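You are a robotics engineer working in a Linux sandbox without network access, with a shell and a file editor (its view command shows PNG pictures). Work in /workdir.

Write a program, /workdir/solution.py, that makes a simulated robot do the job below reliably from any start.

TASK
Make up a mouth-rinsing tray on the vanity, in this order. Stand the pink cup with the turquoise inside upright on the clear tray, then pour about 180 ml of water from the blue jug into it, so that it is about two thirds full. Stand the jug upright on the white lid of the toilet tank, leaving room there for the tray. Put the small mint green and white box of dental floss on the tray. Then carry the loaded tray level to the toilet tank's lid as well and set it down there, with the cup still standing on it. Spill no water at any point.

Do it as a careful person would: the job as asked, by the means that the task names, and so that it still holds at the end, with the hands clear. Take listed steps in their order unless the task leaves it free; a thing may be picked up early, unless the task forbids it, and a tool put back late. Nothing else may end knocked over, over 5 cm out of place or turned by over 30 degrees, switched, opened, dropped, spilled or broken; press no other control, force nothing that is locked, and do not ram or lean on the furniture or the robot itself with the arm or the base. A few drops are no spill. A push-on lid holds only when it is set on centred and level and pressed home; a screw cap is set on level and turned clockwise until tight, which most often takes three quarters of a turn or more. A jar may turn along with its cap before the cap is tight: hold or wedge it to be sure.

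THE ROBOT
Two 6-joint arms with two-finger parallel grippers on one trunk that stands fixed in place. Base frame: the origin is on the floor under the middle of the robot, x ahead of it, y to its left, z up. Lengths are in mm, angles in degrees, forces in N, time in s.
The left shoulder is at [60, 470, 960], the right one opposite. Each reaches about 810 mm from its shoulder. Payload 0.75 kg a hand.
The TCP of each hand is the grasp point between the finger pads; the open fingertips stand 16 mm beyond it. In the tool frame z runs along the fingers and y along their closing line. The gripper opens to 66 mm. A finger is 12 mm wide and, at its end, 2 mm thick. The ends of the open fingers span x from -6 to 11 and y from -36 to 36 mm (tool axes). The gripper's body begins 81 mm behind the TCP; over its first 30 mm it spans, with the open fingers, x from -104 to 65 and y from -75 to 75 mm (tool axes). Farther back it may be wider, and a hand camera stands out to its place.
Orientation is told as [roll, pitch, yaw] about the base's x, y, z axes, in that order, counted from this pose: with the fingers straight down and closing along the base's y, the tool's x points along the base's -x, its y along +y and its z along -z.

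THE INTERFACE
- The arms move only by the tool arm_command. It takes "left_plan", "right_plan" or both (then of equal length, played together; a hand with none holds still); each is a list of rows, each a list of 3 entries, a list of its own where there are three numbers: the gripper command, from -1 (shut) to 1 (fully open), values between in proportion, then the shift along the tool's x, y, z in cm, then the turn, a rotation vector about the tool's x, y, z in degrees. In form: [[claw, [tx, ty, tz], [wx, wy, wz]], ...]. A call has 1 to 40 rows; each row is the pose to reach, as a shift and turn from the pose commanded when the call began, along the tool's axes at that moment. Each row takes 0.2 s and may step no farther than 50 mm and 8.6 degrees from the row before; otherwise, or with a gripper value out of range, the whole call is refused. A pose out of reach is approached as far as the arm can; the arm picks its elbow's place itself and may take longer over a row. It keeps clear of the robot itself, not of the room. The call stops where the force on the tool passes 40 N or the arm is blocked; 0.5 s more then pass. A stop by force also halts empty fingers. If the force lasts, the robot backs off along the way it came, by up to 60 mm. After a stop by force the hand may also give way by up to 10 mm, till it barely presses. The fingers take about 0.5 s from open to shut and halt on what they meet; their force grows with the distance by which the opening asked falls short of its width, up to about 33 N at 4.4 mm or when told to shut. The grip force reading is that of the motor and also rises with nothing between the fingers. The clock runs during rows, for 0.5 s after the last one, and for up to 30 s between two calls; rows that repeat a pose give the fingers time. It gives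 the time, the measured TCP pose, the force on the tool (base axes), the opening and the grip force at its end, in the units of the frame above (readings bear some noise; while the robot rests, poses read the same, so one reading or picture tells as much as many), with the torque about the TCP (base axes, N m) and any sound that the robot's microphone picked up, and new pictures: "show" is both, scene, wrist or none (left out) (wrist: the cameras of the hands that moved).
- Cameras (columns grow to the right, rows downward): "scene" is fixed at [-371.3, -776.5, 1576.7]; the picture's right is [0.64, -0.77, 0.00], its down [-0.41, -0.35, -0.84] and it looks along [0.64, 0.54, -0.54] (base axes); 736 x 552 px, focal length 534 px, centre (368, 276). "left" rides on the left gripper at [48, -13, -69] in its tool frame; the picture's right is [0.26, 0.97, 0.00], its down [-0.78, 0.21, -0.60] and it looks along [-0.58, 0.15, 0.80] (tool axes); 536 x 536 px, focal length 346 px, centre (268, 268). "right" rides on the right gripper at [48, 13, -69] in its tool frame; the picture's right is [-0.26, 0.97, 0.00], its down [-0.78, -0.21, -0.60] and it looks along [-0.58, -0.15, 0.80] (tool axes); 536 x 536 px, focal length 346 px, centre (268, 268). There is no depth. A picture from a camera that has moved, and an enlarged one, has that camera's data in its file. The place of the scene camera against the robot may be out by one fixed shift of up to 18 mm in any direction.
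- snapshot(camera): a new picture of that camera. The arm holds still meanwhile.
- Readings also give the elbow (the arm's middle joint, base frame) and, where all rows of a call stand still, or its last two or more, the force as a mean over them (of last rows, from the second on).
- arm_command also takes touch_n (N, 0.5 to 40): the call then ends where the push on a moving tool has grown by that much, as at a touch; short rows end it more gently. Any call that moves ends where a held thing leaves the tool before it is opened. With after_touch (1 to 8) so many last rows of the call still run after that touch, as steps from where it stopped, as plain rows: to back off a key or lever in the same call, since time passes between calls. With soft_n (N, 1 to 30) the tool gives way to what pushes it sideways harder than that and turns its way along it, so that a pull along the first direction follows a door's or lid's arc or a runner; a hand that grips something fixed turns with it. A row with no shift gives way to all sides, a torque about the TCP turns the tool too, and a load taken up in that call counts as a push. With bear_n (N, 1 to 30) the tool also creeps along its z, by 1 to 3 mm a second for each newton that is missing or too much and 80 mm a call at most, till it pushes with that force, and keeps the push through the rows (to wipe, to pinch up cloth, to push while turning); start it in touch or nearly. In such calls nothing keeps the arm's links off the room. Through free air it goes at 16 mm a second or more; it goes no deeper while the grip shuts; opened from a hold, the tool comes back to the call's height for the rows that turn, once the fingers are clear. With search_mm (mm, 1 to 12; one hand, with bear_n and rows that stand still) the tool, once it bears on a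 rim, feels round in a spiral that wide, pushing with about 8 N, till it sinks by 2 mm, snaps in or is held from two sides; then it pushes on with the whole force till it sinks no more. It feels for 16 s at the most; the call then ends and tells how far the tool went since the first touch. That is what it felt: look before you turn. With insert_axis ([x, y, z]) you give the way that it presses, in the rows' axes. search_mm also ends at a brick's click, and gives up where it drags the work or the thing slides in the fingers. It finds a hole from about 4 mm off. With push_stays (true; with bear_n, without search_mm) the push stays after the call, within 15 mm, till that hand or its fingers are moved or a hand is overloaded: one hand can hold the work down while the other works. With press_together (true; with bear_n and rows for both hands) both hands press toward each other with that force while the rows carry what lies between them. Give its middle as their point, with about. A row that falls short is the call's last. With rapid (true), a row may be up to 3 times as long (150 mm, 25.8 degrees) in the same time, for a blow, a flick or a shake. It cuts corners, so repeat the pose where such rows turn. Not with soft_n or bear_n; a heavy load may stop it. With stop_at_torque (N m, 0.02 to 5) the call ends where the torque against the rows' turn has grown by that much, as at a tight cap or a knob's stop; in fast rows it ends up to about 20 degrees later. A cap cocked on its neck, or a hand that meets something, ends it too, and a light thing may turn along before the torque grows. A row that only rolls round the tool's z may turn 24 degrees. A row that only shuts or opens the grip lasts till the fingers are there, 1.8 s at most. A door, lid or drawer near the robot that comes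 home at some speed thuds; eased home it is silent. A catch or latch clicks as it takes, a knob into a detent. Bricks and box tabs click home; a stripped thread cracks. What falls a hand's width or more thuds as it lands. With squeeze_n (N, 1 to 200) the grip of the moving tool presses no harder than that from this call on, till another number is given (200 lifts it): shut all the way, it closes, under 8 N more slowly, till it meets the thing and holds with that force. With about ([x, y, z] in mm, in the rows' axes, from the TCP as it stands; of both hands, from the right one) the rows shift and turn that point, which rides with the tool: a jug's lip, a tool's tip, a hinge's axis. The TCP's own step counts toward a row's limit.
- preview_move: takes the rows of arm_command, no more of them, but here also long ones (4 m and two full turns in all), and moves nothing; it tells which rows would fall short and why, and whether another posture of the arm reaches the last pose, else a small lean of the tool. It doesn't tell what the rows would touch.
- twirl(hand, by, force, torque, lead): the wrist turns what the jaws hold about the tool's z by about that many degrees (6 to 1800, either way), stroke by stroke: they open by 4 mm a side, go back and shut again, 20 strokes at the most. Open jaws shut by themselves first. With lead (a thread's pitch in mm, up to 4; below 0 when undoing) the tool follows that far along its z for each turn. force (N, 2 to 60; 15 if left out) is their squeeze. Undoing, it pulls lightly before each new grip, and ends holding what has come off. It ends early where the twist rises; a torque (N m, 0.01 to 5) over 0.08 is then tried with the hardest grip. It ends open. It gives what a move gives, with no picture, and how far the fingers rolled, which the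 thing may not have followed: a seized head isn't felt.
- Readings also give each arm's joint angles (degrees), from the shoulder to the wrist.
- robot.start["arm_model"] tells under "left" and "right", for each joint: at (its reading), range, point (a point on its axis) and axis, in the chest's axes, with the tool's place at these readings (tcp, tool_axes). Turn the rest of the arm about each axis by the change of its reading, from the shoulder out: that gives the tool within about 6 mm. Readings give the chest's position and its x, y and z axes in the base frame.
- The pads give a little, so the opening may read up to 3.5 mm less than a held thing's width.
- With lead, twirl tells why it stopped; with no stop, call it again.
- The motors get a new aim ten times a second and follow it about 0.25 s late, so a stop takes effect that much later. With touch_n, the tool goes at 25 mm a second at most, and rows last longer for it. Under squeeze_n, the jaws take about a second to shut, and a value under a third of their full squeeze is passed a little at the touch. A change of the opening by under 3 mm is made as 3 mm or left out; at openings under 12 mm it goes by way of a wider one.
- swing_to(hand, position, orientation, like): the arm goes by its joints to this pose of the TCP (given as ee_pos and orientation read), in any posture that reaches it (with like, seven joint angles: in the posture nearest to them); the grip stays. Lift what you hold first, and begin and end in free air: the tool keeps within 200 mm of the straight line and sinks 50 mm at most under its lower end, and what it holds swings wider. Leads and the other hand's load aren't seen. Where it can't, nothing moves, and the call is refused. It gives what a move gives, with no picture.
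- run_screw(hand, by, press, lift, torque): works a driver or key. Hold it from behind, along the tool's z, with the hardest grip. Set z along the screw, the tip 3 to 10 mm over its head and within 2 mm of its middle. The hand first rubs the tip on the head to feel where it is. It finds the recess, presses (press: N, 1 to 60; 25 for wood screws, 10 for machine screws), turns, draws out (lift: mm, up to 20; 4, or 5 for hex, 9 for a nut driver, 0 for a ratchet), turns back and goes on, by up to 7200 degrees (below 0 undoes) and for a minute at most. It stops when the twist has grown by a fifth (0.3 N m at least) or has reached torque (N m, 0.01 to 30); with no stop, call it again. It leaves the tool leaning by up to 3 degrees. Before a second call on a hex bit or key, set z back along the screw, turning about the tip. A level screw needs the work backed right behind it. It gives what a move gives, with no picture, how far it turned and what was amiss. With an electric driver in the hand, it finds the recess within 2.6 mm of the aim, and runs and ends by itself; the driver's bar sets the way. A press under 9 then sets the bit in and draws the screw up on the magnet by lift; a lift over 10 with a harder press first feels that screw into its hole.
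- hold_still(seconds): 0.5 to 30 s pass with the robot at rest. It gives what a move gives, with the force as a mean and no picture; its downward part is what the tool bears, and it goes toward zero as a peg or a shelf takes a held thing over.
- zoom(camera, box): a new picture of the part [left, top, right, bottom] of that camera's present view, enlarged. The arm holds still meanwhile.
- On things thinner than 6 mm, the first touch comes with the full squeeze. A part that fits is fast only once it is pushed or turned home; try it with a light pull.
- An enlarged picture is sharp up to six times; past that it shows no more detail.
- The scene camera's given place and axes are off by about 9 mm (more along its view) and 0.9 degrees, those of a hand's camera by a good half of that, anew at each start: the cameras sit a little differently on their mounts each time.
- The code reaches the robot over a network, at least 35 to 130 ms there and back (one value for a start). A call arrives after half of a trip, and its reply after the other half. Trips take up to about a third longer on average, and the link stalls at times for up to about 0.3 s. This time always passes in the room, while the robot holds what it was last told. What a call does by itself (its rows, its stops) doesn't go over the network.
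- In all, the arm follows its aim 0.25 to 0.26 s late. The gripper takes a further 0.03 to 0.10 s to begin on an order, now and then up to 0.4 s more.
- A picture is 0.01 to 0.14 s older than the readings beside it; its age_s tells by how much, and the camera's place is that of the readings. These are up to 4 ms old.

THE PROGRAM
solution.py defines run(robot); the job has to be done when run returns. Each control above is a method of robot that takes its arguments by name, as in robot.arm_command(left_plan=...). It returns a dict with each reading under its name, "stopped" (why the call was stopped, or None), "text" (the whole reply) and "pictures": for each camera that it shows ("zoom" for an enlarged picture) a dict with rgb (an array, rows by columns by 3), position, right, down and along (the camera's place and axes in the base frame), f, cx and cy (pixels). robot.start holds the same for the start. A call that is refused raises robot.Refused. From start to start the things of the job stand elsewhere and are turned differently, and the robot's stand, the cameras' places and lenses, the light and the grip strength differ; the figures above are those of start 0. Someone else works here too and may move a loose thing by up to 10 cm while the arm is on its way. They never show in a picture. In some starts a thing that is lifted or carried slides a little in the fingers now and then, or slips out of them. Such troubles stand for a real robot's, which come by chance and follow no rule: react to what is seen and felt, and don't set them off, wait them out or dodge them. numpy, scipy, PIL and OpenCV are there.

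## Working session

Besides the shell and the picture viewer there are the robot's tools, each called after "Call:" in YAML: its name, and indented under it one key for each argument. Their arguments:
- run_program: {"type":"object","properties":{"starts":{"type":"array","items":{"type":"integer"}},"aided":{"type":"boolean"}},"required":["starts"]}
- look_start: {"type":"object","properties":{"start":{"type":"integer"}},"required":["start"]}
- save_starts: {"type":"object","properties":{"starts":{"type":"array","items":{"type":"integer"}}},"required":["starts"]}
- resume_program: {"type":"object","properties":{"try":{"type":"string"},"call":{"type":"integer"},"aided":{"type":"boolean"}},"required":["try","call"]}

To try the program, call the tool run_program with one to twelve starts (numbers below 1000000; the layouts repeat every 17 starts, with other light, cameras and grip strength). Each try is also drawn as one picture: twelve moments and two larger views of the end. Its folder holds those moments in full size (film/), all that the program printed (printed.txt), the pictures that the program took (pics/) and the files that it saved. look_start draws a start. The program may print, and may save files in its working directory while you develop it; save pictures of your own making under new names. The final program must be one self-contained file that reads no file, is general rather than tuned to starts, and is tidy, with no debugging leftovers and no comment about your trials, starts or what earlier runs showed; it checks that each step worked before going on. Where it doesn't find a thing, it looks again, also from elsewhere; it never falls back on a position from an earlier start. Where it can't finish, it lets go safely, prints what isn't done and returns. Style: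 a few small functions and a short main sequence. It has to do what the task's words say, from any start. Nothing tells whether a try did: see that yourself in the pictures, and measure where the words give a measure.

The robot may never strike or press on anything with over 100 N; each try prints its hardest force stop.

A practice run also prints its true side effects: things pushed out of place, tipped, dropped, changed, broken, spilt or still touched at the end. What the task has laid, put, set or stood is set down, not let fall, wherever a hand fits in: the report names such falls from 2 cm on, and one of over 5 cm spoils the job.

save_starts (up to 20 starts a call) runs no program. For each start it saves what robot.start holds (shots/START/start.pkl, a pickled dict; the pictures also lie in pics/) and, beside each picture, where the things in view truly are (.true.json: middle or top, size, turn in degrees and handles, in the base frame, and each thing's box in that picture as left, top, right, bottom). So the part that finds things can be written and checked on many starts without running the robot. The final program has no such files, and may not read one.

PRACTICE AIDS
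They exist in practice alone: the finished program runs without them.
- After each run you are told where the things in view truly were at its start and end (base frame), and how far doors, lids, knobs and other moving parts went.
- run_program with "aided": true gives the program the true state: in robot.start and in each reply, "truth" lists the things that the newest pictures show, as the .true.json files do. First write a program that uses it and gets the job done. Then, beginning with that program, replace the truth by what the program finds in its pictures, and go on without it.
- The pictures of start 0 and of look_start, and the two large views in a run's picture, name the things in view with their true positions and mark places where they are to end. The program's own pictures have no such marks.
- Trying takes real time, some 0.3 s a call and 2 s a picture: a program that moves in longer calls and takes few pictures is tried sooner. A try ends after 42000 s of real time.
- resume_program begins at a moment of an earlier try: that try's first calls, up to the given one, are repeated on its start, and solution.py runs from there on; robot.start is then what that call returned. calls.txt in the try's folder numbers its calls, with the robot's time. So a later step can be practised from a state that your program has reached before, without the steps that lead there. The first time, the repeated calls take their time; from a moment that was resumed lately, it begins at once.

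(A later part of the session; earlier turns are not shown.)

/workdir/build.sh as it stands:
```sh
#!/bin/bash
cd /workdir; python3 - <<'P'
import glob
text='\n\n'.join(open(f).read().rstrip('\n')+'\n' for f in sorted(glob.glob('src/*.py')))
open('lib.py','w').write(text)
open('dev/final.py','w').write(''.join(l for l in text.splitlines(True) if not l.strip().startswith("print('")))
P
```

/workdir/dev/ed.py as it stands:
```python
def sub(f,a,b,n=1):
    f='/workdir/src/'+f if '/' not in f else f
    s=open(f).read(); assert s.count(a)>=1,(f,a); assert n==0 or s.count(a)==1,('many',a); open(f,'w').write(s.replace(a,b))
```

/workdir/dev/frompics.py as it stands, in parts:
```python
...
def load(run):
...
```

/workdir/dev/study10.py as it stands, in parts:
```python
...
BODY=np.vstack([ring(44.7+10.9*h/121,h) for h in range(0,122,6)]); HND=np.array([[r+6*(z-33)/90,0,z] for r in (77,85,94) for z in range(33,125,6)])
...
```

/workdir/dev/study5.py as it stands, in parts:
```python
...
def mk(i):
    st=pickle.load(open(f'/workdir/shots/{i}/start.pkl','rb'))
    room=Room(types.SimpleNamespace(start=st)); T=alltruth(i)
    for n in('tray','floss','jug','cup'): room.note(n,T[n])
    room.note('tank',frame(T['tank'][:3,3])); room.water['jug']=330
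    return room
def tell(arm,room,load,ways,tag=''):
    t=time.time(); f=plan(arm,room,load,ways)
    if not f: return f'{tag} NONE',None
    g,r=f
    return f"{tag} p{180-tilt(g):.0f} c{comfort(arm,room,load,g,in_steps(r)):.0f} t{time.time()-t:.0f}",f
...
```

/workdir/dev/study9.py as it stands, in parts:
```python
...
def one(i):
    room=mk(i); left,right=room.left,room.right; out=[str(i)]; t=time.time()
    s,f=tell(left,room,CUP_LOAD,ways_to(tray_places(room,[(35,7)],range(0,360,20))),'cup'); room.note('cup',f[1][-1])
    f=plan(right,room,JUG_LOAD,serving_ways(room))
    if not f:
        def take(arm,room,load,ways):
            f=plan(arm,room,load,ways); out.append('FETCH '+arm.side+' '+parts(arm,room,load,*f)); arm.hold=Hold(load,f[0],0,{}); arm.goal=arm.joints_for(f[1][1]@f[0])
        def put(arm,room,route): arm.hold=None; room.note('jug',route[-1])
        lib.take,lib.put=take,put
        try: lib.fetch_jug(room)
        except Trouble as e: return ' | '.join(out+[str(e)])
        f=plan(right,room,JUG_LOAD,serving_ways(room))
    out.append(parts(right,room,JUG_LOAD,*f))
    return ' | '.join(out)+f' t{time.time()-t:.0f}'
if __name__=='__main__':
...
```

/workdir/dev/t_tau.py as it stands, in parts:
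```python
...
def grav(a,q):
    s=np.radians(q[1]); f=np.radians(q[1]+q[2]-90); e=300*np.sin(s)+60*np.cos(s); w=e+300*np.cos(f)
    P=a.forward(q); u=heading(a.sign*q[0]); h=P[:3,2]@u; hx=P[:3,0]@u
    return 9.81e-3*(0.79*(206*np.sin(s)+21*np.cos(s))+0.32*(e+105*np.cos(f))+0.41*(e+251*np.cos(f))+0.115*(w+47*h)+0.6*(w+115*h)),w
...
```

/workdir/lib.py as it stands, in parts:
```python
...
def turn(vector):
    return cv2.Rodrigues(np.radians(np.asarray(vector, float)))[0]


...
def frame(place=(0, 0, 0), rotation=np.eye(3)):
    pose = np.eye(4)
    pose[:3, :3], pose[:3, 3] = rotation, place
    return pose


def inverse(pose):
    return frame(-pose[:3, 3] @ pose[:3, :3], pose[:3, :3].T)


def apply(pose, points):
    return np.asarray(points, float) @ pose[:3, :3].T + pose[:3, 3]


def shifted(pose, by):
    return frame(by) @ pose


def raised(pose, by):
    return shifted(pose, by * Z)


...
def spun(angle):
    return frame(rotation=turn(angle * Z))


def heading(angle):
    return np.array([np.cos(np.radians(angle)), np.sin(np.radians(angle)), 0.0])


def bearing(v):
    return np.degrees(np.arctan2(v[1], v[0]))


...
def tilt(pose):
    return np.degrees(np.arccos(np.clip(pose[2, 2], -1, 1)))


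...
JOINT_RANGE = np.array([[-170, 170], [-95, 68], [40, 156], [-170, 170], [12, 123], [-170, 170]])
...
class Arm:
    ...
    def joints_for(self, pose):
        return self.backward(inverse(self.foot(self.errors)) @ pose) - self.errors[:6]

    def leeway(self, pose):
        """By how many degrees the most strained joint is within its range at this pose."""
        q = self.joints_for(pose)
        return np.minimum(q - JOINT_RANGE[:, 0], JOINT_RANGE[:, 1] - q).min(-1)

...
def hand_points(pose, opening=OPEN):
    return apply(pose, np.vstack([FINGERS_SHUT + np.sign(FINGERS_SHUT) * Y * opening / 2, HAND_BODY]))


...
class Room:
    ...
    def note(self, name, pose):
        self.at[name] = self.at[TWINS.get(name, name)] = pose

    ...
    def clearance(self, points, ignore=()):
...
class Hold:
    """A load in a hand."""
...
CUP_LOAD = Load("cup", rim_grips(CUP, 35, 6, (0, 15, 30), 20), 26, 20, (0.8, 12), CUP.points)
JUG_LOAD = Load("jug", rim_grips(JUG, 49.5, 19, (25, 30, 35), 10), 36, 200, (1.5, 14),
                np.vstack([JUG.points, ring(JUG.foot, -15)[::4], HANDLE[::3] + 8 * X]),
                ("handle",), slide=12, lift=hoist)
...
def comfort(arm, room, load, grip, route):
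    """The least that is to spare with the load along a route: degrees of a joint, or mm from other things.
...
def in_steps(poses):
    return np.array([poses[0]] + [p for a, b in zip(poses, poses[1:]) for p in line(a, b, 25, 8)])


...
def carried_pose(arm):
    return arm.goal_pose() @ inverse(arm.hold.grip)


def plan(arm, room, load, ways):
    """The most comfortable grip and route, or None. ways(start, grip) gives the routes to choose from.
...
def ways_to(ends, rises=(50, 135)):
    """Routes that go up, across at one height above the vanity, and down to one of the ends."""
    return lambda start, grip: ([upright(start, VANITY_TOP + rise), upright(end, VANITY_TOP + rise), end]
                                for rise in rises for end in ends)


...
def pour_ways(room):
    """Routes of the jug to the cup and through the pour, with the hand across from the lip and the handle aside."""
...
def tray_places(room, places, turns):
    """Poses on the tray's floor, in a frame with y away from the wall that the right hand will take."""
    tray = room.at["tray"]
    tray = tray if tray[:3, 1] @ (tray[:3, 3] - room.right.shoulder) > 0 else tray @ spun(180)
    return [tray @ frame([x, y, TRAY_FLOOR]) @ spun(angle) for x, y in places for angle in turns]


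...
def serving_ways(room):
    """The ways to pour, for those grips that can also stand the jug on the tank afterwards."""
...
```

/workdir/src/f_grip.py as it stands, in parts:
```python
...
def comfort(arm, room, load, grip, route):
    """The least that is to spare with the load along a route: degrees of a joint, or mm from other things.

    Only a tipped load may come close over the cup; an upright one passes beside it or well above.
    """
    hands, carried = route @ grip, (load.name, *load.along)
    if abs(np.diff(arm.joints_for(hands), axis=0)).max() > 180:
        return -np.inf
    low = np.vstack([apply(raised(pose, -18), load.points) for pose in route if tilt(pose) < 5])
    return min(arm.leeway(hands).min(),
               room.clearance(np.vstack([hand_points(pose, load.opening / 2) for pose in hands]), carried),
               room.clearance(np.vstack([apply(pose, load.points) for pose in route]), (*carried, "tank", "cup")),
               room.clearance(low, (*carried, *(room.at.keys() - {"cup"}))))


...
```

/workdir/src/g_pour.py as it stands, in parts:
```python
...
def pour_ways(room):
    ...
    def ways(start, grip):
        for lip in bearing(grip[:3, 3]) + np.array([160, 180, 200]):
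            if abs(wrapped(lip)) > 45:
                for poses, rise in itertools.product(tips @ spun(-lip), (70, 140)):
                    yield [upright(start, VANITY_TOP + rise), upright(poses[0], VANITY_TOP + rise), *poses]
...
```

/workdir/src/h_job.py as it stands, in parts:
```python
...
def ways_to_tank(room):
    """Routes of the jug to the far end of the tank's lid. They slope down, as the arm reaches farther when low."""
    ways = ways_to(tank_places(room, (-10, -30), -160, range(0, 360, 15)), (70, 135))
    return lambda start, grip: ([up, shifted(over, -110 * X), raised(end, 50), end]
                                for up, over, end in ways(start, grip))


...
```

```bash
cd /workdir && cp dev/final_038.py lib.py && timeout 280 python3 dev/t_early.py 0 1 2 3 4 7 8 10 12 14 15| cut -c1-300; ./build.sh; cat > dev/study11.py <<'P'
import sys; sys.path[:0]=['/workdir/dev']
from study5 import *
import lib
from t_tau import grav
lib.print=lambda *a:None
def parts(arm,room,load,g,r):
    r=in_steps(r); c=(load.name,*load.along); H=r@g
    def who(PP,ign):
        d={(n,k):room.clearance(P,[m for m in room.at if m!=n]) for n in room.at if n not in ign for k,P in enumerate(PP)}
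        n=min(d,key=d.get); return f"{d[n]:.0f}{n[0]}@{n[1]}"
    Q=arm.joints_for(H); L=np.minimum(Q-JOINT_RANGE[:,0],JOINT_RANGE[:,1]-Q); k,j=np.unravel_index(L.argmin(),L.shape)
    S=max(grav(arm,q)[0]+4.4e-3*np.hypot(*(p[:2,3]-arm.shoulder[:2])) for q,p in zip(Q[-10:],r[-10:]))
    return f"n{len(r)} lee{L.min():.0f}j{j}@{k} hand {who([hand_points(p,load.opening/2) for p in H],c)} load {who([apply(p,load.points) for p in r],(*c,'tank','cup'))} {who([apply(raised(p,-18),load.points) for p in r if tilt(p)<5],set(room.at)-{'cup'})} S{S:.1f}"
def one(i):
    room=mk(i); room.water['jug']=355; left,arm=room.left,room.right; out=[str(i)]
    s,f=tell(left,room,CUP_LOAD,ways_to(tray_places(room,[(35,7)],range(0,360,20))),'cup'); room.note('cup',f[1][-1])
    g,r=plan(arm,room,JUG_LOAD,serving_ways(room)); arm.hold=Hold(JUG_LOAD,g,0,{}); del room.at['jug'],room.at['handle']
    for piv in (0,12):
        d=g[:3,1]*np.sign(np.cross(g[:3,2],-Z)@g[:3,1]); G=arm.hold.grip=frame(g[:3,3],turn(piv*d)@g[:3,:3]); arm.goal=arm.joints_for(r[15]@g)
        R=[np.array([carried_pose(arm),*w]) for w in pour_ways(room)(carried_pose(arm),G)]; R=[w for w in R if arm.leeway(w@G).min()>-4]
        R=sorted(R,key=lambda w:-comfort(arm,room,JUG_LOAD,G,in_steps(w)))
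        for w in R[:7 if piv==0 else 2]: out.append(f"  piv{piv} tw{bearing(w[-1][:,2]):.0f} z{w[1][2,3]-780:.0f} "+parts(arm,room,JUG_LOAD,G,w))
    return '\n'.join(out)
if __name__=='__main__':
    from multiprocessing import Pool
    for r in Pool(2).imap(one,map(int,sys.argv[1:])): print(r)
P
python3 dev/study11.py 0 1 2 4 8
```

```text
0 [82. 74.] | pour tw-15 q[37. 73.] c11 stow c11 q78 | pour tw-15 q[40. 75.] c11 stow c11 q75 BACK [0, 30] | pour tw-45 q[30. 91.] c-3 stow c5 q45
1 [85. 92.] | pour tw135 q[38. 79.] c9 stow c11 q74 | pour tw135 q[40. 75.] c8 stow c9 q70 BACK [0] | pour tw135 q[44. 65.] c6 stow c6 q63
2 [82. 67.] | pour tw-60 q[ 19. 117.] c12 stow c12 q55 | pour tw-45 q[ 24. 106.] c10 stow c11 q66 BACK [30, 60] | pour tw135 q[54. 40.] c-4 stow c-4 q60
3 [85. 92.] | pour tw135 q[33. 90.] c9 stow c11 q74 | pour tw135 q[34. 86.] c9 stow c9 q70 BACK [0] | pour tw120 q[45. 62.] c8 stow c11 q63
4 [82. 64.] | pour tw-45 q[34. 95.] c9 stow c11 q57 | pour tw-15 q[49. 64.] c10 stow c11 q77 BACK [] | pour tw-30 q[43. 67.] c-2 stow c4 q44
7 [86. 82.] | pour tw135 q[45. 72.] c4 stow c11 q83 | pour tw135 q[46. 68.] c4 stow c11 q80 BACK [] | pour tw135 q[50. 57.] c4 stow c11 q76
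8 [81. 65.] | pour tw-15 q[42. 67.] c10 stow c11 q73 | pour tw-15 q[45. 66.] c10 stow c11 q69 BACK [0, 30, 60] NOPOUR [19. 10. 30. 31. 34. 35. 34. 28.] [ 53.  41.  50.  -1.  75. -18.]
10 [83. 75.] | pour tw0 q[45. 64.] c11 stow c11 q77 | pour tw-60 q[ 22. 112.] c10 stow c11 q57 BACK [0, 30, 60] NOPOUR [21. 15. 39. 40. 42. 42. 39. 33.] [ 53.  39.  55.   6.  68. -34.]
12 FETCH [85. 86.] [86. 88.] | pour tw-15 q[46. 62.] c11 stow c11 q64 | pour tw-30 q[41. 77.] c9 stow c11 q59 BACK [] | pour tw-30 q[44. 68.] c2 stow c9 q49
14 FETCH [86. 89.] [88. 90.] | pour tw-15 q[49. 63.] c11 stow c11 q77 | pour tw-30 q[42. 75.] c9 stow c11 q59 BACK [] | pour tw-30 q[45. 66.] c-2 stow c5 q45
15 FETCH [86. 88.] [85. 88.] | pour tw-30 q[43. 68.] c6 stow c11 q59 | pour tw-30 q[46. 63.] c6 stow c11 q52 BACK [] | pour tw-30 q[51. 56.] c2 stow c6 q46
0
  piv0 tw-45 z140 n25 lee16j2@0 hand 28cup@24 load 25tray@16 13cup@3 S9.3
  piv0 tw-30 z140 n25 lee16j2@0 hand 28cup@24 load 25tray@16 13cup@3 S9.4
  piv0 tw-15 z140 n25 lee16j2@0 hand 28cup@24 load 25tray@16 13cup@3 S9.8
  piv0 tw0 z140 n26 lee15j4@25 hand 28cup@25 load 26tray@17 13cup@3 S10.2
  piv0 tw-45 z140 n25 lee16j2@0 hand 46cup@24 load 25tray@16 13cup@3 S9.7
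  piv0 tw-30 z140 n25 lee16j2@0 hand 46cup@24 load 25tray@16 13cup@3 S9.4
  piv0 tw-15 z140 n25 lee16j2@0 hand 46cup@24 load 25tray@16 13cup@3 S9.7
  piv12 tw-45 z140 n25 lee1j2@3 hand 39cup@24 load 25tray@16 13cup@1 S9.7
  piv12 tw-30 z140 n25 lee1j2@3 hand 39cup@24 load 25tray@16 13cup@1 S9.8
1
  piv0 tw120 z140 n21 lee16j2@0 hand 35cup@20 load 25tray@12 13cup@2 S10.1
  piv0 tw135 z140 n21 lee15j5@6 hand 35cup@20 load 25tray@12 13cup@2 S9.7
  piv0 tw120 z140 n21 lee8j5@6 hand 56cup@20 load 25tray@12 13cup@2 S10.1
  piv0 tw105 z140 n22 lee7j4@21 hand 35cup@21 load 25tray@13 13cup@2 S10.5
  piv0 tw105 z140 n22 lee6j2@21 hand 56cup@21 load 25tray@13 13cup@2 S10.5
  piv0 tw105 z140 n22 lee-3j2@21 hand 76cup@21 load 25tray@13 13cup@2 S10.6
  piv0 tw135 z70 n22 lee16j2@0 hand 35cup@21 load 25tray@13 -5cup@3 S9.7
  piv12 tw120 z140 n23 lee-3j2@3 hand 62cup@22 load 25tray@14 13cup@2 S10.6
  piv12 tw120 z140 n23 lee-3j2@3 hand 45cup@22 load 25tray@14 13cup@2 S10.5
2
  piv0 tw-45 z140 n27 lee13j2@0 hand 38cup@26 load 19stand@17 13cup@4 S8.9
  piv0 tw-45 z140 n27 lee13j2@0 hand 56cup@26 load 19stand@17 13cup@4 S9.3
  piv0 tw-60 z140 n26 lee12j2@11 hand 38cup@25 load 25tray@16 13cup@4 S9.6
  piv0 tw-30 z140 n27 lee13j2@0 hand 38cup@26 load 7stand@15 13cup@4 S8.8
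  piv0 tw-30 z140 n27 lee13j2@0 hand 56cup@26 load 7stand@15 13cup@4 S8.9
  piv0 tw-30 z140 n27 lee13j2@0 hand 73cup@26 load 7stand@15 13cup@4 S9.2
  piv0 tw-15 z140 n27 lee13j2@0 hand 38cup@26 load 0stand@15 13cup@4 S9.2
  piv12 tw135 z70 n37 lee-3j5@24 hand 63cup@6 load 25tray@28 -3cup@11 S10.5
  piv12 tw-60 z70 n27 lee3j2@15 hand 49cup@26 load 25tray@17 -15cup@6 S10.1
4
  piv0 tw-45 z140 n27 lee11j2@0 hand 28cup@26 load 25tray@18 13cup@4 S10.3
  piv0 tw-30 z140 n27 lee11j2@0 hand 28cup@26 load 25tray@18 13cup@4 S10.2
  piv0 tw-15 z140 n27 lee11j2@0 hand 28cup@26 load 25tray@18 13cup@4 S10.6
  piv0 tw-30 z140 n27 lee11j2@0 hand 46cup@26 load 25tray@18 13cup@4 S10.3
  piv0 tw-15 z140 n27 lee11j2@0 hand 46cup@26 load 25tray@18 13cup@4 S10.6
  piv0 tw-15 z140 n27 lee11j2@0 hand 68cup@26 load 25tray@18 13cup@4 S10.8
  piv0 tw-30 z140 n27 lee8j2@12 hand 68cup@26 load 25tray@18 13cup@4 S10.5
  piv12 tw-30 z140 n27 lee-2j2@4 hand 39cup@26 load 25tray@18 13cup@1 S10.6
  piv12 tw-15 z140 n27 lee-2j2@4 hand 39cup@26 load 25tray@18 13cup@1 S11.0
8
  piv0 tw-45 z140 n24 lee18j2@9 hand 38cup@23 load 25tray@15 13cup@1 S9.7
  piv0 tw-30 z140 n24 lee19j2@0 hand 38cup@23 load 25tray@15 13cup@1 S9.7
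  piv0 tw-15 z140 n24 lee19j2@0 hand 38cup@23 load 25tray@15 13cup@1 S10.1
  piv0 tw-30 z140 n24 lee19j2@0 hand 56cup@23 load 25tray@15 13cup@1 S9.8
  piv0 tw-15 z140 n24 lee19j2@0 hand 56cup@23 load 25tray@15 13cup@1 S10.1
  piv0 tw-15 z140 n24 lee18j2@23 hand 73cup@23 load 25tray@15 13cup@1 S10.4
  piv0 tw-30 z140 n24 lee13j2@9 hand 73cup@23 load 25tray@15 13cup@1 S10.1
  piv12 tw-30 z70 n25 lee8j2@4 hand 62cup@24 load 25tray@16 -30cup@6 S10.3
  piv12 tw-15 z70 n26 lee8j2@25 hand 62cup@25 load 25tray@17 -31cup@3 S10.7
```

```bash
cd /workdir/dev && python3 - <<'P'
from ed import sub
sub('f_grip.py','raised(pose, -18)','raised(pose, -12)')
sub('g_pour.py','(70, 140)','(65, 140)')
sub('h_job.py','(70, 135)','(65, 135)')
P
cd .. && ./build.sh && python3 dev/study10.py && python3 dev/study7.py
```

```text
0 | p35 c15 q[42. 66.] hoist z[ 41.  46. 116. 199.] H side64/over99 B side58/over95 | to pour tw-45 z140 H side69/over79 B side22/over46 | stow z135 H side69/over99 B side22/over41
1 | p30 c11 q[41. 67.] hoist z[ 41.  46. 116. 189.] H side19/over99 B side64/over91 | to pour tw135 z140 H side53/over79 B side22/over46 | stow z65 H side53/over99 B side21/over99
2 | p30 c18 q[39. 70.] hoist z[ 40.  46. 115. 173.] H side99/over99 B side77/over99 | to pour tw-45 z140 H side99/over99 B side22/over46 | stow z135 H side99/over74 B side22/over41
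3 | p30 c13 q[41. 67.] hoist z[ 41.  46. 116. 189.] H side55/over99 B side89/over99 | to pour tw135 z140 H side53/over79 B side22/over99 | stow z65 H side53/over99 B side21/over99
4 | p35 c11 q[44. 62.] hoist z[ 41.  46. 117. 220.] H side99/over99 B side63/over99 | to pour tw-45 z140 H side99/over99 B side22/over46 | stow z135 H side99/over74 B side22/over41
5 | p30 c11 q[41. 67.] hoist z[ 41.  46. 116. 189.] H side19/over99 B side64/over91 | to pour tw135 z140 H side53/over79 B side22/over46 | stow z65 H side53/over99 B side21/over99
6 | p30 c11 q[41. 67.] hoist z[ 41.  46. 116. 189.] H side19/over99 B side64/over91 | to pour tw135 z140 H side53/over79 B side22/over46 | stow z65 H side53/over99 B side21/over99
7 | p35 c4 q[48. 55.] hoist z[ 41.  47. 119. 255.] H side19/over99 B side64/over99 | to pour tw135 z140 H side49/over99 B side22/over46 | stow z65 H side49/over99 B side21/over99
8 | p25 c18 q[38. 70.] hoist z[ 41.  46. 114. 163.] H side99/over99 B side65/over99 | to pour tw-45 z140 H side99/over99 B side22/over46 | stow z135 H side99/over74 B side22/over41
9 | p30 c11 q[41. 67.] hoist z[ 41.  46. 116. 189.] H side19/over99 B side64/over91 | to pour tw135 z140 H side53/over79 B side22/over46 | stow z65 H side53/over99 B side21/over99
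10 | p35 c17 q[37. 76.] hoist z[ 40.  45. 112. 160.] H side99/over99 B side60/over99 | to pour tw-45 z140 H side99/over99 B side22/over46 | stow z135 H side99/over74 B side22/over41
11 | p35 c4 q[48. 55.] hoist z[ 41.  47. 119. 255.] H side19/over99 B side64/over99 | to pour tw135 z140 H side49/over99 B side22/over46 | stow z65 H side49/over99 B side21/over99
12 | FETCH H side52/over99 B side38/over99 | p30 c14 q[41. 65.] hoist z[ 41.  46. 116. 194.] H side37/over99 B side38/over87 | to pour tw-30 z140 H side99/over99 B side22/over46 | stow z135 H side99/over99 B side22/over41
13 | p35 c5 q[48. 56.] hoist z[ 41.  47. 119. 254.] H side19/over99 B side64/over99 | to pour tw135 z140 H side49/over79 B side22/over46 | stow z65 H side49/over99 B side21/over99
14 | FETCH H side63/over99 B side38/over99 | p30 c14 q[41. 67.] hoist z[ 41.  46. 116. 187.] H side63/over99 B side38/over83 | to pour tw-30 z140 H side99/over79 B side22/over46 | stow z135 H side99/over99 B side22/over41
15 | FETCH H side99/over99 B side38/over99 | p35 c6 q[47. 57.] hoist z[ 41.  46. 119. 247.] H side99/over99 B side38/over99 | to pour tw-30 z140 H side69/over99 B side22/over46 | stow z135 H side69/over99 B side22/over41
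16 | p35 c4 q[48. 55.] hoist z[ 41.  47. 119. 255.] H side19/over99 B side64/over99 | to pour tw135 z140 H side49/over99 B side22/over46 | stow z65 H side49/over99 B side21/over99
0 | right t0 p35 at150 c15 q[41.86 66.45] S 11.2 11.4 10.4 9.9 9.9 10.1 10.1 9.5 9.1 9.1 9.2 | stow p35 c14 t0 q[41.61 79.55] t3
1 | right t0 p30 at-76 c11 q[40.76 66.61] S 11.0 11.2 10.0 9.8 9.8 8.5 8.6 8.6 8.9 9.3 9.7 | stow p30 c18 t0 q[40.77 79.12] t3
2 | right t0 p30 at148 c18 q[39.14 69.59] S 10.9 11.0 10.2 9.9 9.9 9.6 9.7 8.9 8.4 8.4 8.5 | stow p30 c14 t0 q[41.77 77.2 ] t4
3 | right t0 p30 at-76 c13 q[40.76 66.61] S 11.0 11.2 10.0 9.8 9.8 7.5 7.6 7.7 8.1 8.5 8.9 | stow p30 c20 t0 q[40.77 79.12] t3
4 | right t0 p35 at145 c11 q[44.05 62.36] S 11.4 11.6 10.6 9.9 9.8 10.7 10.7 10.2 9.9 9.9 10.0 | stow p35 c14 t0 q[39.51 83.66] t4
5 | right t0 p30 at-76 c11 q[40.76 66.61] S 11.0 11.2 10.0 9.8 9.8 8.5 8.6 8.6 8.9 9.3 9.7 | stow p30 c18 t0 q[40.77 79.12] t3
6 | right t0 p30 at-76 c11 q[40.76 66.61] S 11.0 11.2 10.0 9.8 9.8 8.5 8.6 8.6 8.9 9.3 9.7 | stow p30 c18 t0 q[40.77 79.12] t4
7 | right t0 p35 at-74 c4 q[47.73 55.41] S 11.7 11.8 10.5 9.7 9.6 9.1 9.2 9.4 9.8 10.1 10.5 | stow p35 c20 t0 q[39.06 84.54] t3
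8 | right t0 p25 at146 c18 q[38.   70.04] S 10.7 10.8 10.1 9.8 9.8 10.1 10.1 9.5 9.2 9.2 9.4 | stow p25 c14 t0 q[41.96 75.1 ] t4
9 | right t0 p30 at-76 c11 q[40.76 66.61] S 11.0 11.2 10.0 9.8 9.8 8.5 8.6 8.6 8.9 9.3 9.7 | stow p30 c18 t0 q[40.77 79.12] t3
10 | right t0 p35 at146 c17 q[36.93 75.52] S 10.7 10.9 9.9 9.9 9.9 9.4 9.5 8.9 8.5 8.6 8.7 | stow p35 c14 t0 q[40.9  80.95] t5
11 | right t0 p35 at-74 c4 q[47.73 55.41] S 11.7 11.8 10.5 9.7 9.6 9.1 9.2 9.4 9.8 10.1 10.5 | stow p35 c20 t0 q[39.06 84.54] t3
12 | FETCH left t4 p30 at76 c5 q[48.13 52.83] S 11.7 11.8 11.8 11.7 11.7 11.7 11.6 11.6 11.5 11.5 11.5 11.4 11.4 11.3 | to [496.   3.] hb -140 | right t0 p30 at161 c14 q[41.37 65.49] S 11.1 11.2 10.4 9.8 9.8 10.2 10.3 10.0 9.9 10.1 10.3 | stow p30 c14 t0 q[47.52 66.02] t8
13 | right t0 p35 at-74 c5 q[47.66 55.56] S 11.7 11.8 10.5 9.7 9.6 9.2 9.3 9.2 9.5 9.8 10.1 | stow p35 c19 t0 q[48.1  66.84] t2
14 | FETCH left t1 p25 at165 c14 q[40.2  66.04] S 10.8 10.9 10.9 10.9 10.9 11.0 11.0 11.0 11.0 11.0 11.0 11.1 11.1 11.0 | to [491.   3.] hb 114 | right t0 p30 at165 c14 q[40.61 66.89] S 11.0 11.2 10.3 9.8 9.8 10.0 10.1 9.9 9.9 10.1 10.4 | stow p30 c14 t0 q[40.26 80.1 ] t15
15 | FETCH left t0 p35 at70 c14 q[40.44 69.09] S 11.1 11.2 11.3 11.3 11.3 11.4 11.4 11.5 11.5 11.5 11.6 11.6 11.6 11.5 | to [541.   3.] hb -94 | right t0 p35 at155 c6 q[46.93 56.92] S 11.7 11.8 10.8 9.7 9.6 10.6 10.6 10.4 10.5 10.7 10.9 | stow p35 c14 t0 q[46.33 70.32] t10
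16 | right t0 p35 at-74 c4 q[47.73 55.41] S 11.7 11.8 10.5 9.7 9.6 9.1 9.2 9.4 9.8 10.1 10.5 | stow p35 c20 t0 q[39.06 84.54] t3
```

```bash
cd /workdir && timeout 560 python3 dev/t_early.py 0 1 2 3 4 7 8 10 12 13 14 15 | cut -c1-300; python3 dev/study5.py | cut -c1-130
```

```text
0 [82. 74.] | pour tw-45 q[ 25. 101.] c15 stow c14 q63 | pour tw-45 q[27. 98.] c15 stow c14 q57 BACK [0, 30] | pour tw-45 q[30. 91.] c-3 stow c2 q42
1 [85. 86.] | pour tw135 q[37. 84.] c15 stow c18 q77 | pour tw120 q[47. 63.] c16 stow c20 q74 BACK [] | pour tw135 q[42. 71.] c-2 stow c10 q67
2 [81. 64.] | pour tw-45 q[ 20. 109.] c19 stow c14 q66 | pour tw-45 q[ 21. 105.] c17 stow c14 q61 BACK [0, 30, 60] NOPOUR [19. 11. 38. 37. 43. 45. 44. 37.] [ 55.  40.  51.   1.  70. -21.]
3 [85. 86.] | pour tw135 q[32. 94.] c16 stow c20 q77 | pour tw120 q[41. 76.] c16 stow c20 q74 BACK [0, -30] | pour tw120 q[43. 68.] c-2 stow c20 q67
4 [82. 64.] | pour tw-45 q[34. 95.] c11 stow c14 q55 | pour tw-30 q[38. 77.] c11 stow c14 q57 BACK [] | pour tw-30 q[43. 67.] c-2 stow c1 q41
7 [86. 82.] | pour tw135 q[45. 72.] c4 stow c20 q83 | pour tw135 q[46. 68.] c4 stow c20 q80 BACK [] | pour tw135 q[50. 57.] c4 stow c20 q76
8 [81. 65.] | pour tw-45 q[29. 97.] c18 stow c14 q59 | pour tw-30 q[37. 76.] c15 stow c14 q60 BACK [0, 30, 60] NOPOUR [19.  9. 29. 29. 32. 33. 34. 28.] [ 53.  41.  49.  -1.  76. -18.]
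10 [81. 72.] | pour tw-45 q[ 23. 106.] c17 stow c14 q74 | pour tw-45 q[ 24. 103.] c19 stow c14 q69 BACK [0, 30, 60] | pour tw-75 q[ 20. 116.] c1 NOSTOW
12 FETCH [88. 86.] [88. 88.] | pour tw-30 q[38. 77.] c14 stow c14 q59 | pour tw-30 q[41. 77.] c14 stow c14 q59 BACK [] | pour tw-30 q[44. 68.] c-3 stow c7 q47
13 [86. 86.] | pour tw135 q[39. 83.] c5 stow c19 q65 | pour tw135 q[40. 79.] c5 stow c16 q60 BACK [] | pour tw135 q[43. 71.] c5 stow c9 q49
14 FETCH [86. 89.] [88. 90.] | pour tw-30 q[40. 80.] c16 stow c14 q63 | pour tw-30 q[42. 75.] c16 stow c14 q57 BACK [] | pour tw-30 q[45. 66.] c-2 stow c2 q42
15 FETCH [86. 88.] [85. 88.] | pour tw-30 q[43. 68.] c6 stow c14 q57 | pour tw-30 q[46. 63.] c6 stow c10 q50 BACK [] | pour tw-30 q[51. 56.] c2 stow c3 q43
0 | cup p7 c10 t2 | jug p35 c15 t1 | stow p35 c15 t0 | floss p0 c11 t0 | tray p14 c7 t0 -28 -90 g[ -6. -50.] lee [25. 31. 30. 29. 
1 | cup p7 c10 t2 | jug p30 c11 t2 | stow p30 c15 t0 | floss p0 c14 t0 | tray p14 c7 t0 -28 -90 g[ -6. -50.] lee [25. 31. 30. 29. 
2 | cup p7 c10 t2 | jug p30 c18 t2 | stow p30 c16 t0 | floss p0 c12 t0 | tray p14 c3 t0 -28 90 g[ 6. 50.] lee [20. 26. 25. 29. 20.
3 | cup p7 c10 t2 | jug p30 c13 t1 | stow p30 c15 t0 | floss p0 c11 t0 | tray p14 c7 t0 -28 90 g[ 6. 50.] lee [20. 27. 26. 29. 20.
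4 | cup p7 c10 t3 | jug p35 c11 t2 | stow p35 c11 t0 | floss p0 c15 t0 | tray p14 c7 t0 -28 -90 g[ -6. -50.] lee [31. 36. 35. 28. 
5 | cup p7 c10 t2 | jug p30 c11 t2 | stow p30 c15 t0 | floss p0 c15 t0 | tray p14 c7 t0 -28 -90 g[ -6. -50.] lee [25. 31. 30. 29. 
6 | cup p7 c10 t2 | jug p30 c11 t2 | stow p30 c15 t0 | floss p0 c15 t0 | tray p14 c7 t0 -28 -90 g[ -6. -50.] lee [25. 31. 30. 29. 
7 | cup p7 c10 t3 | jug p35 c4 t1 | stow p35 c4 t0 | floss p0 c15 t0 | tray p14 c7 t0 -28 -90 g[ -6. -50.] lee [31. 36. 35. 28. 18
8 | cup p7 c10 t2 | jug p25 c18 t2 | stow p25 c19 t0 | floss p0 c15 t0 | tray p14 c7 t0 -28 -90 g[ -6. -50.] lee [25. 31. 30. 29. 
9 | cup p7 c10 t2 | jug p30 c11 t2 | stow p30 c15 t0 | floss p0 c15 t0 | tray p14 c7 t0 -28 -90 g[ -6. -50.] lee [25. 31. 30. 29. 
10 | cup p7 c10 t1 | jug p35 c17 t3 | stow p35 c16 t0 | floss p15 c15 t0 | tray p14 c7 t0 -28 -90 g[ -6. -50.] lee [22. 28. 27. 29
11 | cup p7 c10 t3 | jug p35 c4 t1 | stow p35 c4 t0 | floss p0 c15 t0 | tray p14 c7 t0 -28 -90 g[ -6. -50.] lee [31. 36. 35. 28. 1
12 | cup p7 c10 t2 | jug NONE | floss p0 c15 t0 | tray p14 c7 t0 -28 90 g[ 6. 50.] lee [30. 35. 35. 10.  8.] hb 90
13 | cup p7 c10 t1 | jug p35 c5 t1 | stow p35 c4 t0 | floss p0 c15 t0 | tray p14 c7 t0 -28 -90 g[ -6. -50.] lee [28. 34. 33. 15. 1
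14 | cup p7 c10 t3 | jug NONE | floss p0 c15 t0 | tray p14 c7 t0 -28 -90 g[ -6. -50.] lee [31. 36. 35. 28. 18.] hb 90
15 | cup p7 c10 t2 | jug NONE | floss p0 c15 t0 | tray p14 c7 t0 -28 -90 g[ -6. -50.] lee [28. 31. 31. 10.  8.] hb 90
16 | cup p7 c10 t2 | jug p35 c4 t1 | stow p35 c4 t0 | floss p30 c12 t0 | tray p14 c7 t0 -28 -90 g[ -6. -50.] lee [31. 36. 35. 28. 
```

```bash
cd /workdir/dev && python3 - <<'P'
from ed import sub
sub('g_pour.py','(65, 140)','(65, 123, 140)')
sub('h_job.py','(65, 135)','(65, 123, 135)')
P
cd .. && ./build.sh && cat > dev/study12.py <<'P'
import sys; sys.path[:0]=['/workdir/dev']
import study10; from study10 import *
mk0=study10.mk; tag={}
def mk2(s):
    rng=np.random.default_rng(s); room=mk0(s%17 if s else 1)
    if s==0:
        room.note('jug',frame([543.8,-50.6,780])@spun(146)); tag[s]='7005'; return room
    j0=room.at['jug']
    while 1:
        j=shifted(j0,rng.uniform(20,100)*heading(rng.uniform(0,360)))@spun(rng.uniform(-40,40)); L=(inverse(room.at['tank'])@j)[:2,3]
        if L[1]>432 and np.hypot((L[0]+200)/245,(L[1]-820)/300)>1 and room.clearance(apply(j,np.vstack([BODY,HND])),('jug','handle','tank'))>1: break
    room.note('jug',j); tag[s]=f"{L} hb{bearing(j[:,0]):.0f}"; return room
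study10.mk=mk2
def go(s):
    t=time.time()
    try: r=study10.one(s)
    except Exception as e: r=f'{s} ERR {e!r}'
    import re
    return f"L{s%17} {tag[s]} "+re.sub(r'hoist z\[.*?\]','',r).replace('/over99','').replace('side','')+f' t{time.time()-t:.0f}'
if __name__=='__main__':
    from multiprocessing import Pool
    for r in Pool(2).imap(go,range(int(sys.argv[1]),int(sys.argv[2]))): print(r,flush=True)
P
timeout 560 python3 dev/study12.py 0 52
```

```text
L0 7005 0 | p25 c10 q[43. 61.]  H 60 B 75 | to pour tw135 z123 H 43/over62 B 22 | stow z65 H 43 B 21 t5
L1 [-155.  451.] hb-177 1 | p25 c11 q[40. 66.]  H 29/over98 B 67/over86 | to pour tw150 z140 H 87/over79 B 22/over46 | stow z65 H 87 B 21 t6
L2 [-174.  499.] hb102 2 | p35 c17 q[41. 68.]  H 99 B 68 | to pour tw-45 z140 H 99 B 22/over46 | stow z135 H 99/over74 B 22/over41 t5
L3 [-153.  500.] hb-156 3 | p35 c10 q[45. 61.]  H 64 B 77 | to pour tw-30 z140 H 99/over79 B 22/over46 | stow z135 H 99 B 22/over41 t3
L4 [-180.  433.] hb76 4 | p30 c16 q[40. 68.]  H 99 B 47/over83 | to pour tw-30 z140 H 99 B 22/over46 | stow z135 H 99/over74 B 22/over41 t6
L5 [-125.  444.] hb145 5 | p25 c5 q[45. 58.]  H 69 B 76 | to pour tw135 z140 H 43/over79 B 22 | stow z65 H 43 B 21 t5
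L6 [-127.  483.] hb-152 6 | p35 c4 q[46. 58.]  H 27 B 71 | to pour tw135 z140 H 98 B 22/over46 | stow z65 H 98 B 21 t4
L7 [-167.  509.] hb-150 7 | FETCH H 24 B 38 | p30 c14 q[41. 67.]  H 43 B 38/over82 | to pour tw-30 z140 H 99 B 22/over46 | stow z135 H 99 B 22/over41 t15
L8 [-196.  470.] hb62 8 | p25 c5 q[37. 72.]  H 99 B 23/over56 | to pour tw-45 z140 H 90 B 22/over46 | stow z135 H 90/over74 B 22/over41 t14
L9 [-145.  455.] hb-141 9 | p30 c14 q[41. 67.]  H 35 B 76 | to pour tw-45 z140 H 95/over79 B 22/over46 | stow z135 H 95 B 22/over41 t5
L10 [-187.  447.] hb68 10 | p30 c11 q[33. 80.]  H 99 B 28/over53 | to pour tw-45 z140 H 93 B 22/over46 | stow z135 H 93/over74 B 22/over41 t13
L11 [-185.  473.] hb-172 11 ERR TypeError("'NoneType' object is not subscriptable") t5
L12 [-175.  501.] hb158 12 | FETCH H 63 B 38 | p30 c14 q[41. 65.]  H 63 B 38/over86 | to pour tw-30 z140 H 99/over79 B 22/over46 | stow z135 H 99/over74 B 22/over41 t7
L13 [-180.  483.] hb-155 13 | p35 c9 q[45. 61.]  H 19 B 39 | to pour tw135 z140 H 75 B 22/over46 | stow z65 H 75 B 21 t2
L14 [-144.  462.] hb107 14 | p35 c4 q[48. 55.]  H 99 B 75 | to pour tw-45 z140 H 99/over79 B 22/over46 | stow z135 H 99/over74 B 22/over41 t4
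L15 [-127.  441.] hb-106 15 | no way to take the jug t12
L16 [-190.  440.] hb142 16 | p25 c12 q[41. 65.]  H 10 B 36/over83 | to pour tw-30 z140 H 99/over79 B 22/over46 | stow z135 H 99 B 22/over41 t7
L0 [-161.  511.] hb-91 17 | p35 c9 q[45. 60.]  H 57 B 61 | to pour tw-45 z140 H 69/over79 B 22/over46 | stow z135 H 69 B 22/over41 t3
L1 [-129.  468.] hb-175 18 | p30 c5 q[45. 58.]  H 48 B 74 | to pour tw135 z140 H 78/over79 B 22/over58 | stow z65 H 78 B 21 t4
L2 [-171.  483.] hb94 19 | p30 c16 q[41. 67.]  H 99 B 69 | to pour tw-45 z140 H 99 B 22/over46 | stow z135 H 99/over74 B 22/over41 t5
L3 [-196.  483.] hb150 20 | p25 c17 q[39. 68.]  H 63 B 60/over79 | to pour tw-45 z140 H 99 B 22/over46 | stow z135 H 99/over74 B 22/over41 t4
L4 [-135.  519.] hb100 21 | FETCH H 99 B 38 | p30 c14 q[41. 65.]  H 99 B 38/over86 | to pour tw-30 z140 H 99 B 22/over46 | stow z135 H 99/over74 B 22/over41 t19
L5 [-140.  520.] hb147 22 | p35 c1 q[50. 52.]  H 90 B 76 | to pour tw105 z140 H 49/over79 B 22/over46 | stow z65 H 49 B 21 t2
L6 [-172.  449.] hb-152 23 | p25 c16 q[37. 71.]  H 27 B 51/over63 | to pour tw-45 z140 H 99/over79 B 22/over46 | stow z135 H 99 B 22/over41 t5
L7 [-193.  499.] hb-174 24 ERR TypeError("'NoneType' object is not subscriptable") t5
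L8 [-194.  453.] hb83 25 | p25 c7 q[35. 76.]  H 97 B 28/over57 | to pour tw-45 z140 H 99 B 22/over46 | stow z135 H 99/over74 B 22/over41 t13
L9 [-121.  535.] hb-176 26 | no way to take the jug t59
L10 [-185.  519.] hb67 27 | p25 c2 q[46. 55.]  H 99 B 15/over96 | to pour tw135 z140 H 60 B 22/over46 | stow z65 H 60 B 21 t8
L11 [-134.  480.] hb166 28 | FETCH H 29 B 38 | p30 c14 q[41. 67.]  H 43 B 38/over83 | to pour tw-30 z140 H 99 B 22/over46 | stow z135 H 99 B 22/over41 t12
L12 [-179.  472.] hb-178 29 | FETCH H 41 B 38 | p30 c14 q[41. 66.]  H 40 B 38/over87 | to pour tw-30 z140 H 99 B 22/over46 | stow z135 H 99 B 22/over41 t9
L13 [-190.  490.] hb147 30 | p35 c8 q[46. 59.]  H 35 B 29 | to pour tw-60 z140 H 99 B 22/over46 | stow z135 H 99/over74 B 22/over41 t3
L14 [-184.  440.] hb57 31 | p30 c13 q[40. 68.]  H 99 B 41/over78 | to pour tw-30 z140 H 99 B 22/over46 | stow z135 H 99/over74 B 22/over41 t7
L15 [-187.  496.] hb-104 32 | FETCH H 64 B 33 | p35 c8 q[46. 59.]  H 62 B 38 | to pour tw135 z140 H 87 B 22/over46 | stow z65 H 87 B 21 t13
L16 [-189.  452.] hb169 33 ERR TypeError("'NoneType' object is not subscriptable") t6
L0 [-147.  475.] hb-120 34 | p35 c14 q[43. 65.]  H 45 B 63 | to pour tw-45 z140 H 82/over79 B 22/over46 | stow z135 H 82 B 22/over41 t5
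L1 [-132.  477.] hb-173 35 | p35 c8 q[46. 59.]  H 36 B 62 | to pour tw-45 z140 H 99/over79 B 22/over46 | stow z135 H 99 B 22/over41 t5
L2 [-189.  480.] hb109 36 | p25 c17 q[39. 68.]  H 99 B 66 | to pour tw-45 z140 H 99 B 22/over46 | stow z135 H 99/over74 B 22/over41 t5
L3 [-138.  450.] hb-164 37 | p30 c12 q[43. 63.]  H 41 B 71 | to pour tw-45 z140 H 99/over79 B 22/over46 | stow z135 H 99 B 22/over41 t7
L4 [-159.  508.] hb104 38 | FETCH H 77 B 38 | p30 c14 q[41. 67.]  H 77 B 38/over83 | to pour tw-30 z140 H 99 B 22/over46 | stow z135 H 99 B 22/over41 t18
L5 [-194.  452.] hb-157 39 | p25 c7 q[34. 77.]  H 22 B 28/over55 | to pour tw-45 z140 H 99 B 22/over46 | stow z135 H 99 B 22/over41 t14
L6 [-164.  450.] hb-146 40 | p25 c16 q[39. 69.]  H 62 B 58/over73 | to pour tw-45 z140 H 99/over79 B 22/over46 | stow z135 H 99 B 22/over41 t6
L7 [-197.  493.] hb-172 41 ERR TypeError("'NoneType' object is not subscriptable") t6
L8 [-196.  472.] hb127 42 | p25 c5 q[37. 72.]  H 48 B 23/over54 | to pour tw-45 z140 H 99 B 22/over46 | stow z135 H 99/over74 B 22/over41 t12
L9 [-163.  515.] hb174 43 | p35 c10 q[45. 61.]  H 29 B 59 | to pour tw120 z140 H 63/over79 B 22/over46 | stow z65 H 63 B 21 t4
L10 [-157.  479.] hb89 44 | p35 c6 q[41. 68.]  H 99 B 47/over93 | to pour tw-45 z140 H 99 B 22/over46 | stow z135 H 99/over74 B 22/over41 t10
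L11 [-164.  445.] hb144 45 | p35 c11 q[42. 66.]  H 33 B 59 | to pour tw-30 z140 H 99/over79 B 22/over46 | stow z135 H 99 B 22/over41 t6
L12 [-179.  518.] hb160 46 | FETCH H 60 B 38 | p30 c14 q[41. 65.]  H 60 B 38/over87 | to pour tw-30 z140 H 99/over79 B 22/over46 | stow z135 H 99/over74 B 22/over41 t9
L13 [-127.  467.] hb166 47 | no way to take the jug t20
L14 [-129.  515.] hb61 48 | FETCH H 99 B 38 | p30 c14 q[41. 66.]  H 99 B 38/over87 | to pour tw-30 z140 H 93 B 22/over46 | stow z135 H 93/over74 B 22/over41 t25
L15 [-197.  452.] hb-133 49 | p35 c5 q[45. 60.]  H 63 B 26 | to pour tw135 z140 H 98 B 22/over46 | stow z65 H 98 B 21 t4
L16 [-179.  464.] hb172 50 ERR TypeError("'NoneType' object is not subscriptable") t6
L0 [-152.  453.] hb-122 51 | p30 c18 q[39. 69.]  H 50 B 69/over88 | to pour tw-45 z140 H 72 B 22/over46 | stow z135 H 72 B 22/over41 t5
```

```bash
cd /workdir && ls && wc -l src/*.py solution.py dev/final.py && cmp solution.py dev/final_038.py && echo same && diff solution.py dev/final.py; cat dev/study12.py
```

```text
__pycache__
build.sh
dev
lib.py
pics
runs
shots
solution.py
src
start0
summ.py
   104 src/a_geometry.py
   201 src/b_arm.py
   215 src/c_sight.py
   200 src/d_find.py
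   219 src/e_plan.py
   268 src/f_grip.py
    72 src/g_pour.py
   214 src/h_job.py
  1491 solution.py
  1494 dev/final.py
  4478 total
same
532c532
< HANDLE = np.array([[r, 0, 117] for r in range(66, 90, 4)] + [[87, 0, z] for z in range(45, 117, 6)], float)
---
> HANDLE = np.array([[r, 0, 117] for r in range(66, 90, 4)] + [[87, 0, z] for z in range(39, 117, 6)], float)
669c669
<     """Whether a view from close by has a thing's colour inside its outline at a pose, and not outside."""
---
>     """Whether a close view has a thing's colour inside its outline at a pose and not outside, as far as it shows."""
675c675
<     return np.minimum(inner, -outer.clip(-1, 0.4)).mean() > 0.01
---
>     return np.minimum(inner, -outer.clip(-1, 0.4)).mean() > -0.005
735c735
<     "cup": [((0, 0), 30, (0, 0), 31), ((0, 0), 90, (0, 0), 38.3)],
---
>     "cup": [((0, 0), 90, (0, 0), 38.3)],
793c793
<         return min(gaps)
---
>         return min(gaps, default=np.inf)
1024c1024,1027
<     """The least that is to spare with the load along a route: degrees of a joint, or mm from other things."""
---
>     """The least that is to spare with the load along a route: degrees of a joint, or mm from other things.
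> 
>     Only a tipped load may come close over the cup; an upright one passes beside it or well above.
>     """
1027a1031
>     low = np.vstack([apply(raised(pose, -12), load.points) for pose in route if tilt(pose) < 5])
1030,1031c1034,1035
<                room.clearance(np.vstack([apply(p, load.points) for p in route if tilt(p) < 5]), (*carried, "tank")),
<                room.clearance(np.vstack([apply(p, load.points) for p in route]), (*carried, "tank", "cup")))
---
>                room.clearance(np.vstack([apply(pose, load.points) for pose in route]), (*carried, "tank", "cup")),
>                room.clearance(low, (*carried, *(room.at.keys() - {"cup"}))))
1211c1215
< def pouring(cup, towards, lip, angle):
---
> def pouring(cup, towards, lip, angle, running=0.0):
1214c1218
<     As it tips, the lip comes over the cup's middle, as low as the jug's wall allows.
---
>     As it tips, the lip comes over the cup's middle and, near the angle running, as low as the jug's wall allows.
1218c1222,1223
<     place = cup[:3, 3] + ahead * heading(towards) + (CUP.height + height) * Z
---
>     spare = np.interp(running - angle, (6, 24), (0, 16))
>     place = cup[:3, 3] + ahead * heading(towards) + (CUP.height + height + spare) * Z
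1225c1230
<     tips = [np.array([pouring(room.at["cup"], towards, 0, angle) for angle in (0, 20, 40, 58, steepest)])
---
>     tips = [np.array([pouring(room.at["cup"], towards, 0, angle, steepest) for angle in (0, 20, 40, 58, steepest)])
1231c1236
<                 for poses, rise in itertools.product(tips @ spun(-lip), (60, 140)):
---
>                 for poses, rise in itertools.product(tips @ spun(-lip), (65, 123, 140)):
1254,1258c1259,1260
<     def jug(angle):
<         return pouring(room.at["cup"], towards, lip, angle)
< 
<     def tip(*angles):
<         carry(right, *map(jug, angles), step=12)
---
>     def jugs(tips, running):
>         return [pouring(room.at["cup"], towards, lip, angle, running) for angle in tips]
1265c1267
<             tip(*stage)
---
>             carry(right, *jugs(stage, first), step=12)
1269c1271
<         tip(angles[-1])
---
>         carry(right, *jugs(angles[-1:], first), step=12)
1271c1273,1274
<         rows = [first, first + 7, *np.linspace(first + 9, last, round(lack / 17)), *np.arange(last - 8, first - 14, -8)]
---
>         forth = jugs([first, first + 7, *np.linspace(first + 9, last, round(lack / 17))], first)
>         back = jugs(np.arange(last - 8, first - 14, -8), last)
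1273c1276
<         right.follow([right.joints_for(jug(angle) @ right.hold.grip) for angle in rows])
---
>         right.follow([right.joints_for(jug @ right.hold.grip) for jug in forth + back])
1276c1279
<             tip(*angles[angles < tilt(carried_pose(right)) + 1][::-1])
---
>             carry(right, *jugs(angles[angles < tilt(carried_pose(right)) + 1][::-1], last), step=12)
1326c1329
<     ways = ways_to(tank_places(room, (-10, -30), -160, range(0, 360, 15)), (60, 125))
---
>     ways = ways_to(tank_places(room, (-10, -30), -160, range(0, 360, 15)), (65, 123, 135))
import sys; sys.path[:0]=['/workdir/dev']
import study10; from study10 import *
mk0=study10.mk; tag={}
def mk2(s):
    rng=np.random.default_rng(s); room=mk0(s%17 if s else 1)
    if s==0:
        room.note('jug',frame([543.8,-50.6,780])@spun(146)); tag[s]='7005'; return room
    j0=room.at['jug']
    while 1:
        j=shifted(j0,rng.uniform(20,100)*heading(rng.uniform(0,360)))@spun(rng.uniform(-40,40)); L=(inverse(room.at['tank'])@j)[:2,3]
        if L[1]>432 and np.hypot((L[0]+200)/245,(L[1]-820)/300)>1 and room.clearance(apply(j,np.vstack([BODY,HND])),('jug','handle','tank'))>1: break
    room.note('jug',j); tag[s]=f"{L} hb{bearing(j[:,0]):.0f}"; return room
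study10.mk=mk2
def go(s):
    t=time.time()
    try: r=study10.one(s)
    except Exception as e: r=f'{s} ERR {e!r}'
    import re
    return f"L{s%17} {tag[s]} "+re.sub(r'hoist z\[.*?\]','',r).replace('/over99','').replace('side','')+f' t{time.time()-t:.0f}'
if __name__=='__main__':
    from multiprocessing import Pool
    for r in Pool(2).imap(go,range(int(sys.argv[1]),int(sys.argv[2]))): print(r,flush=True)
```

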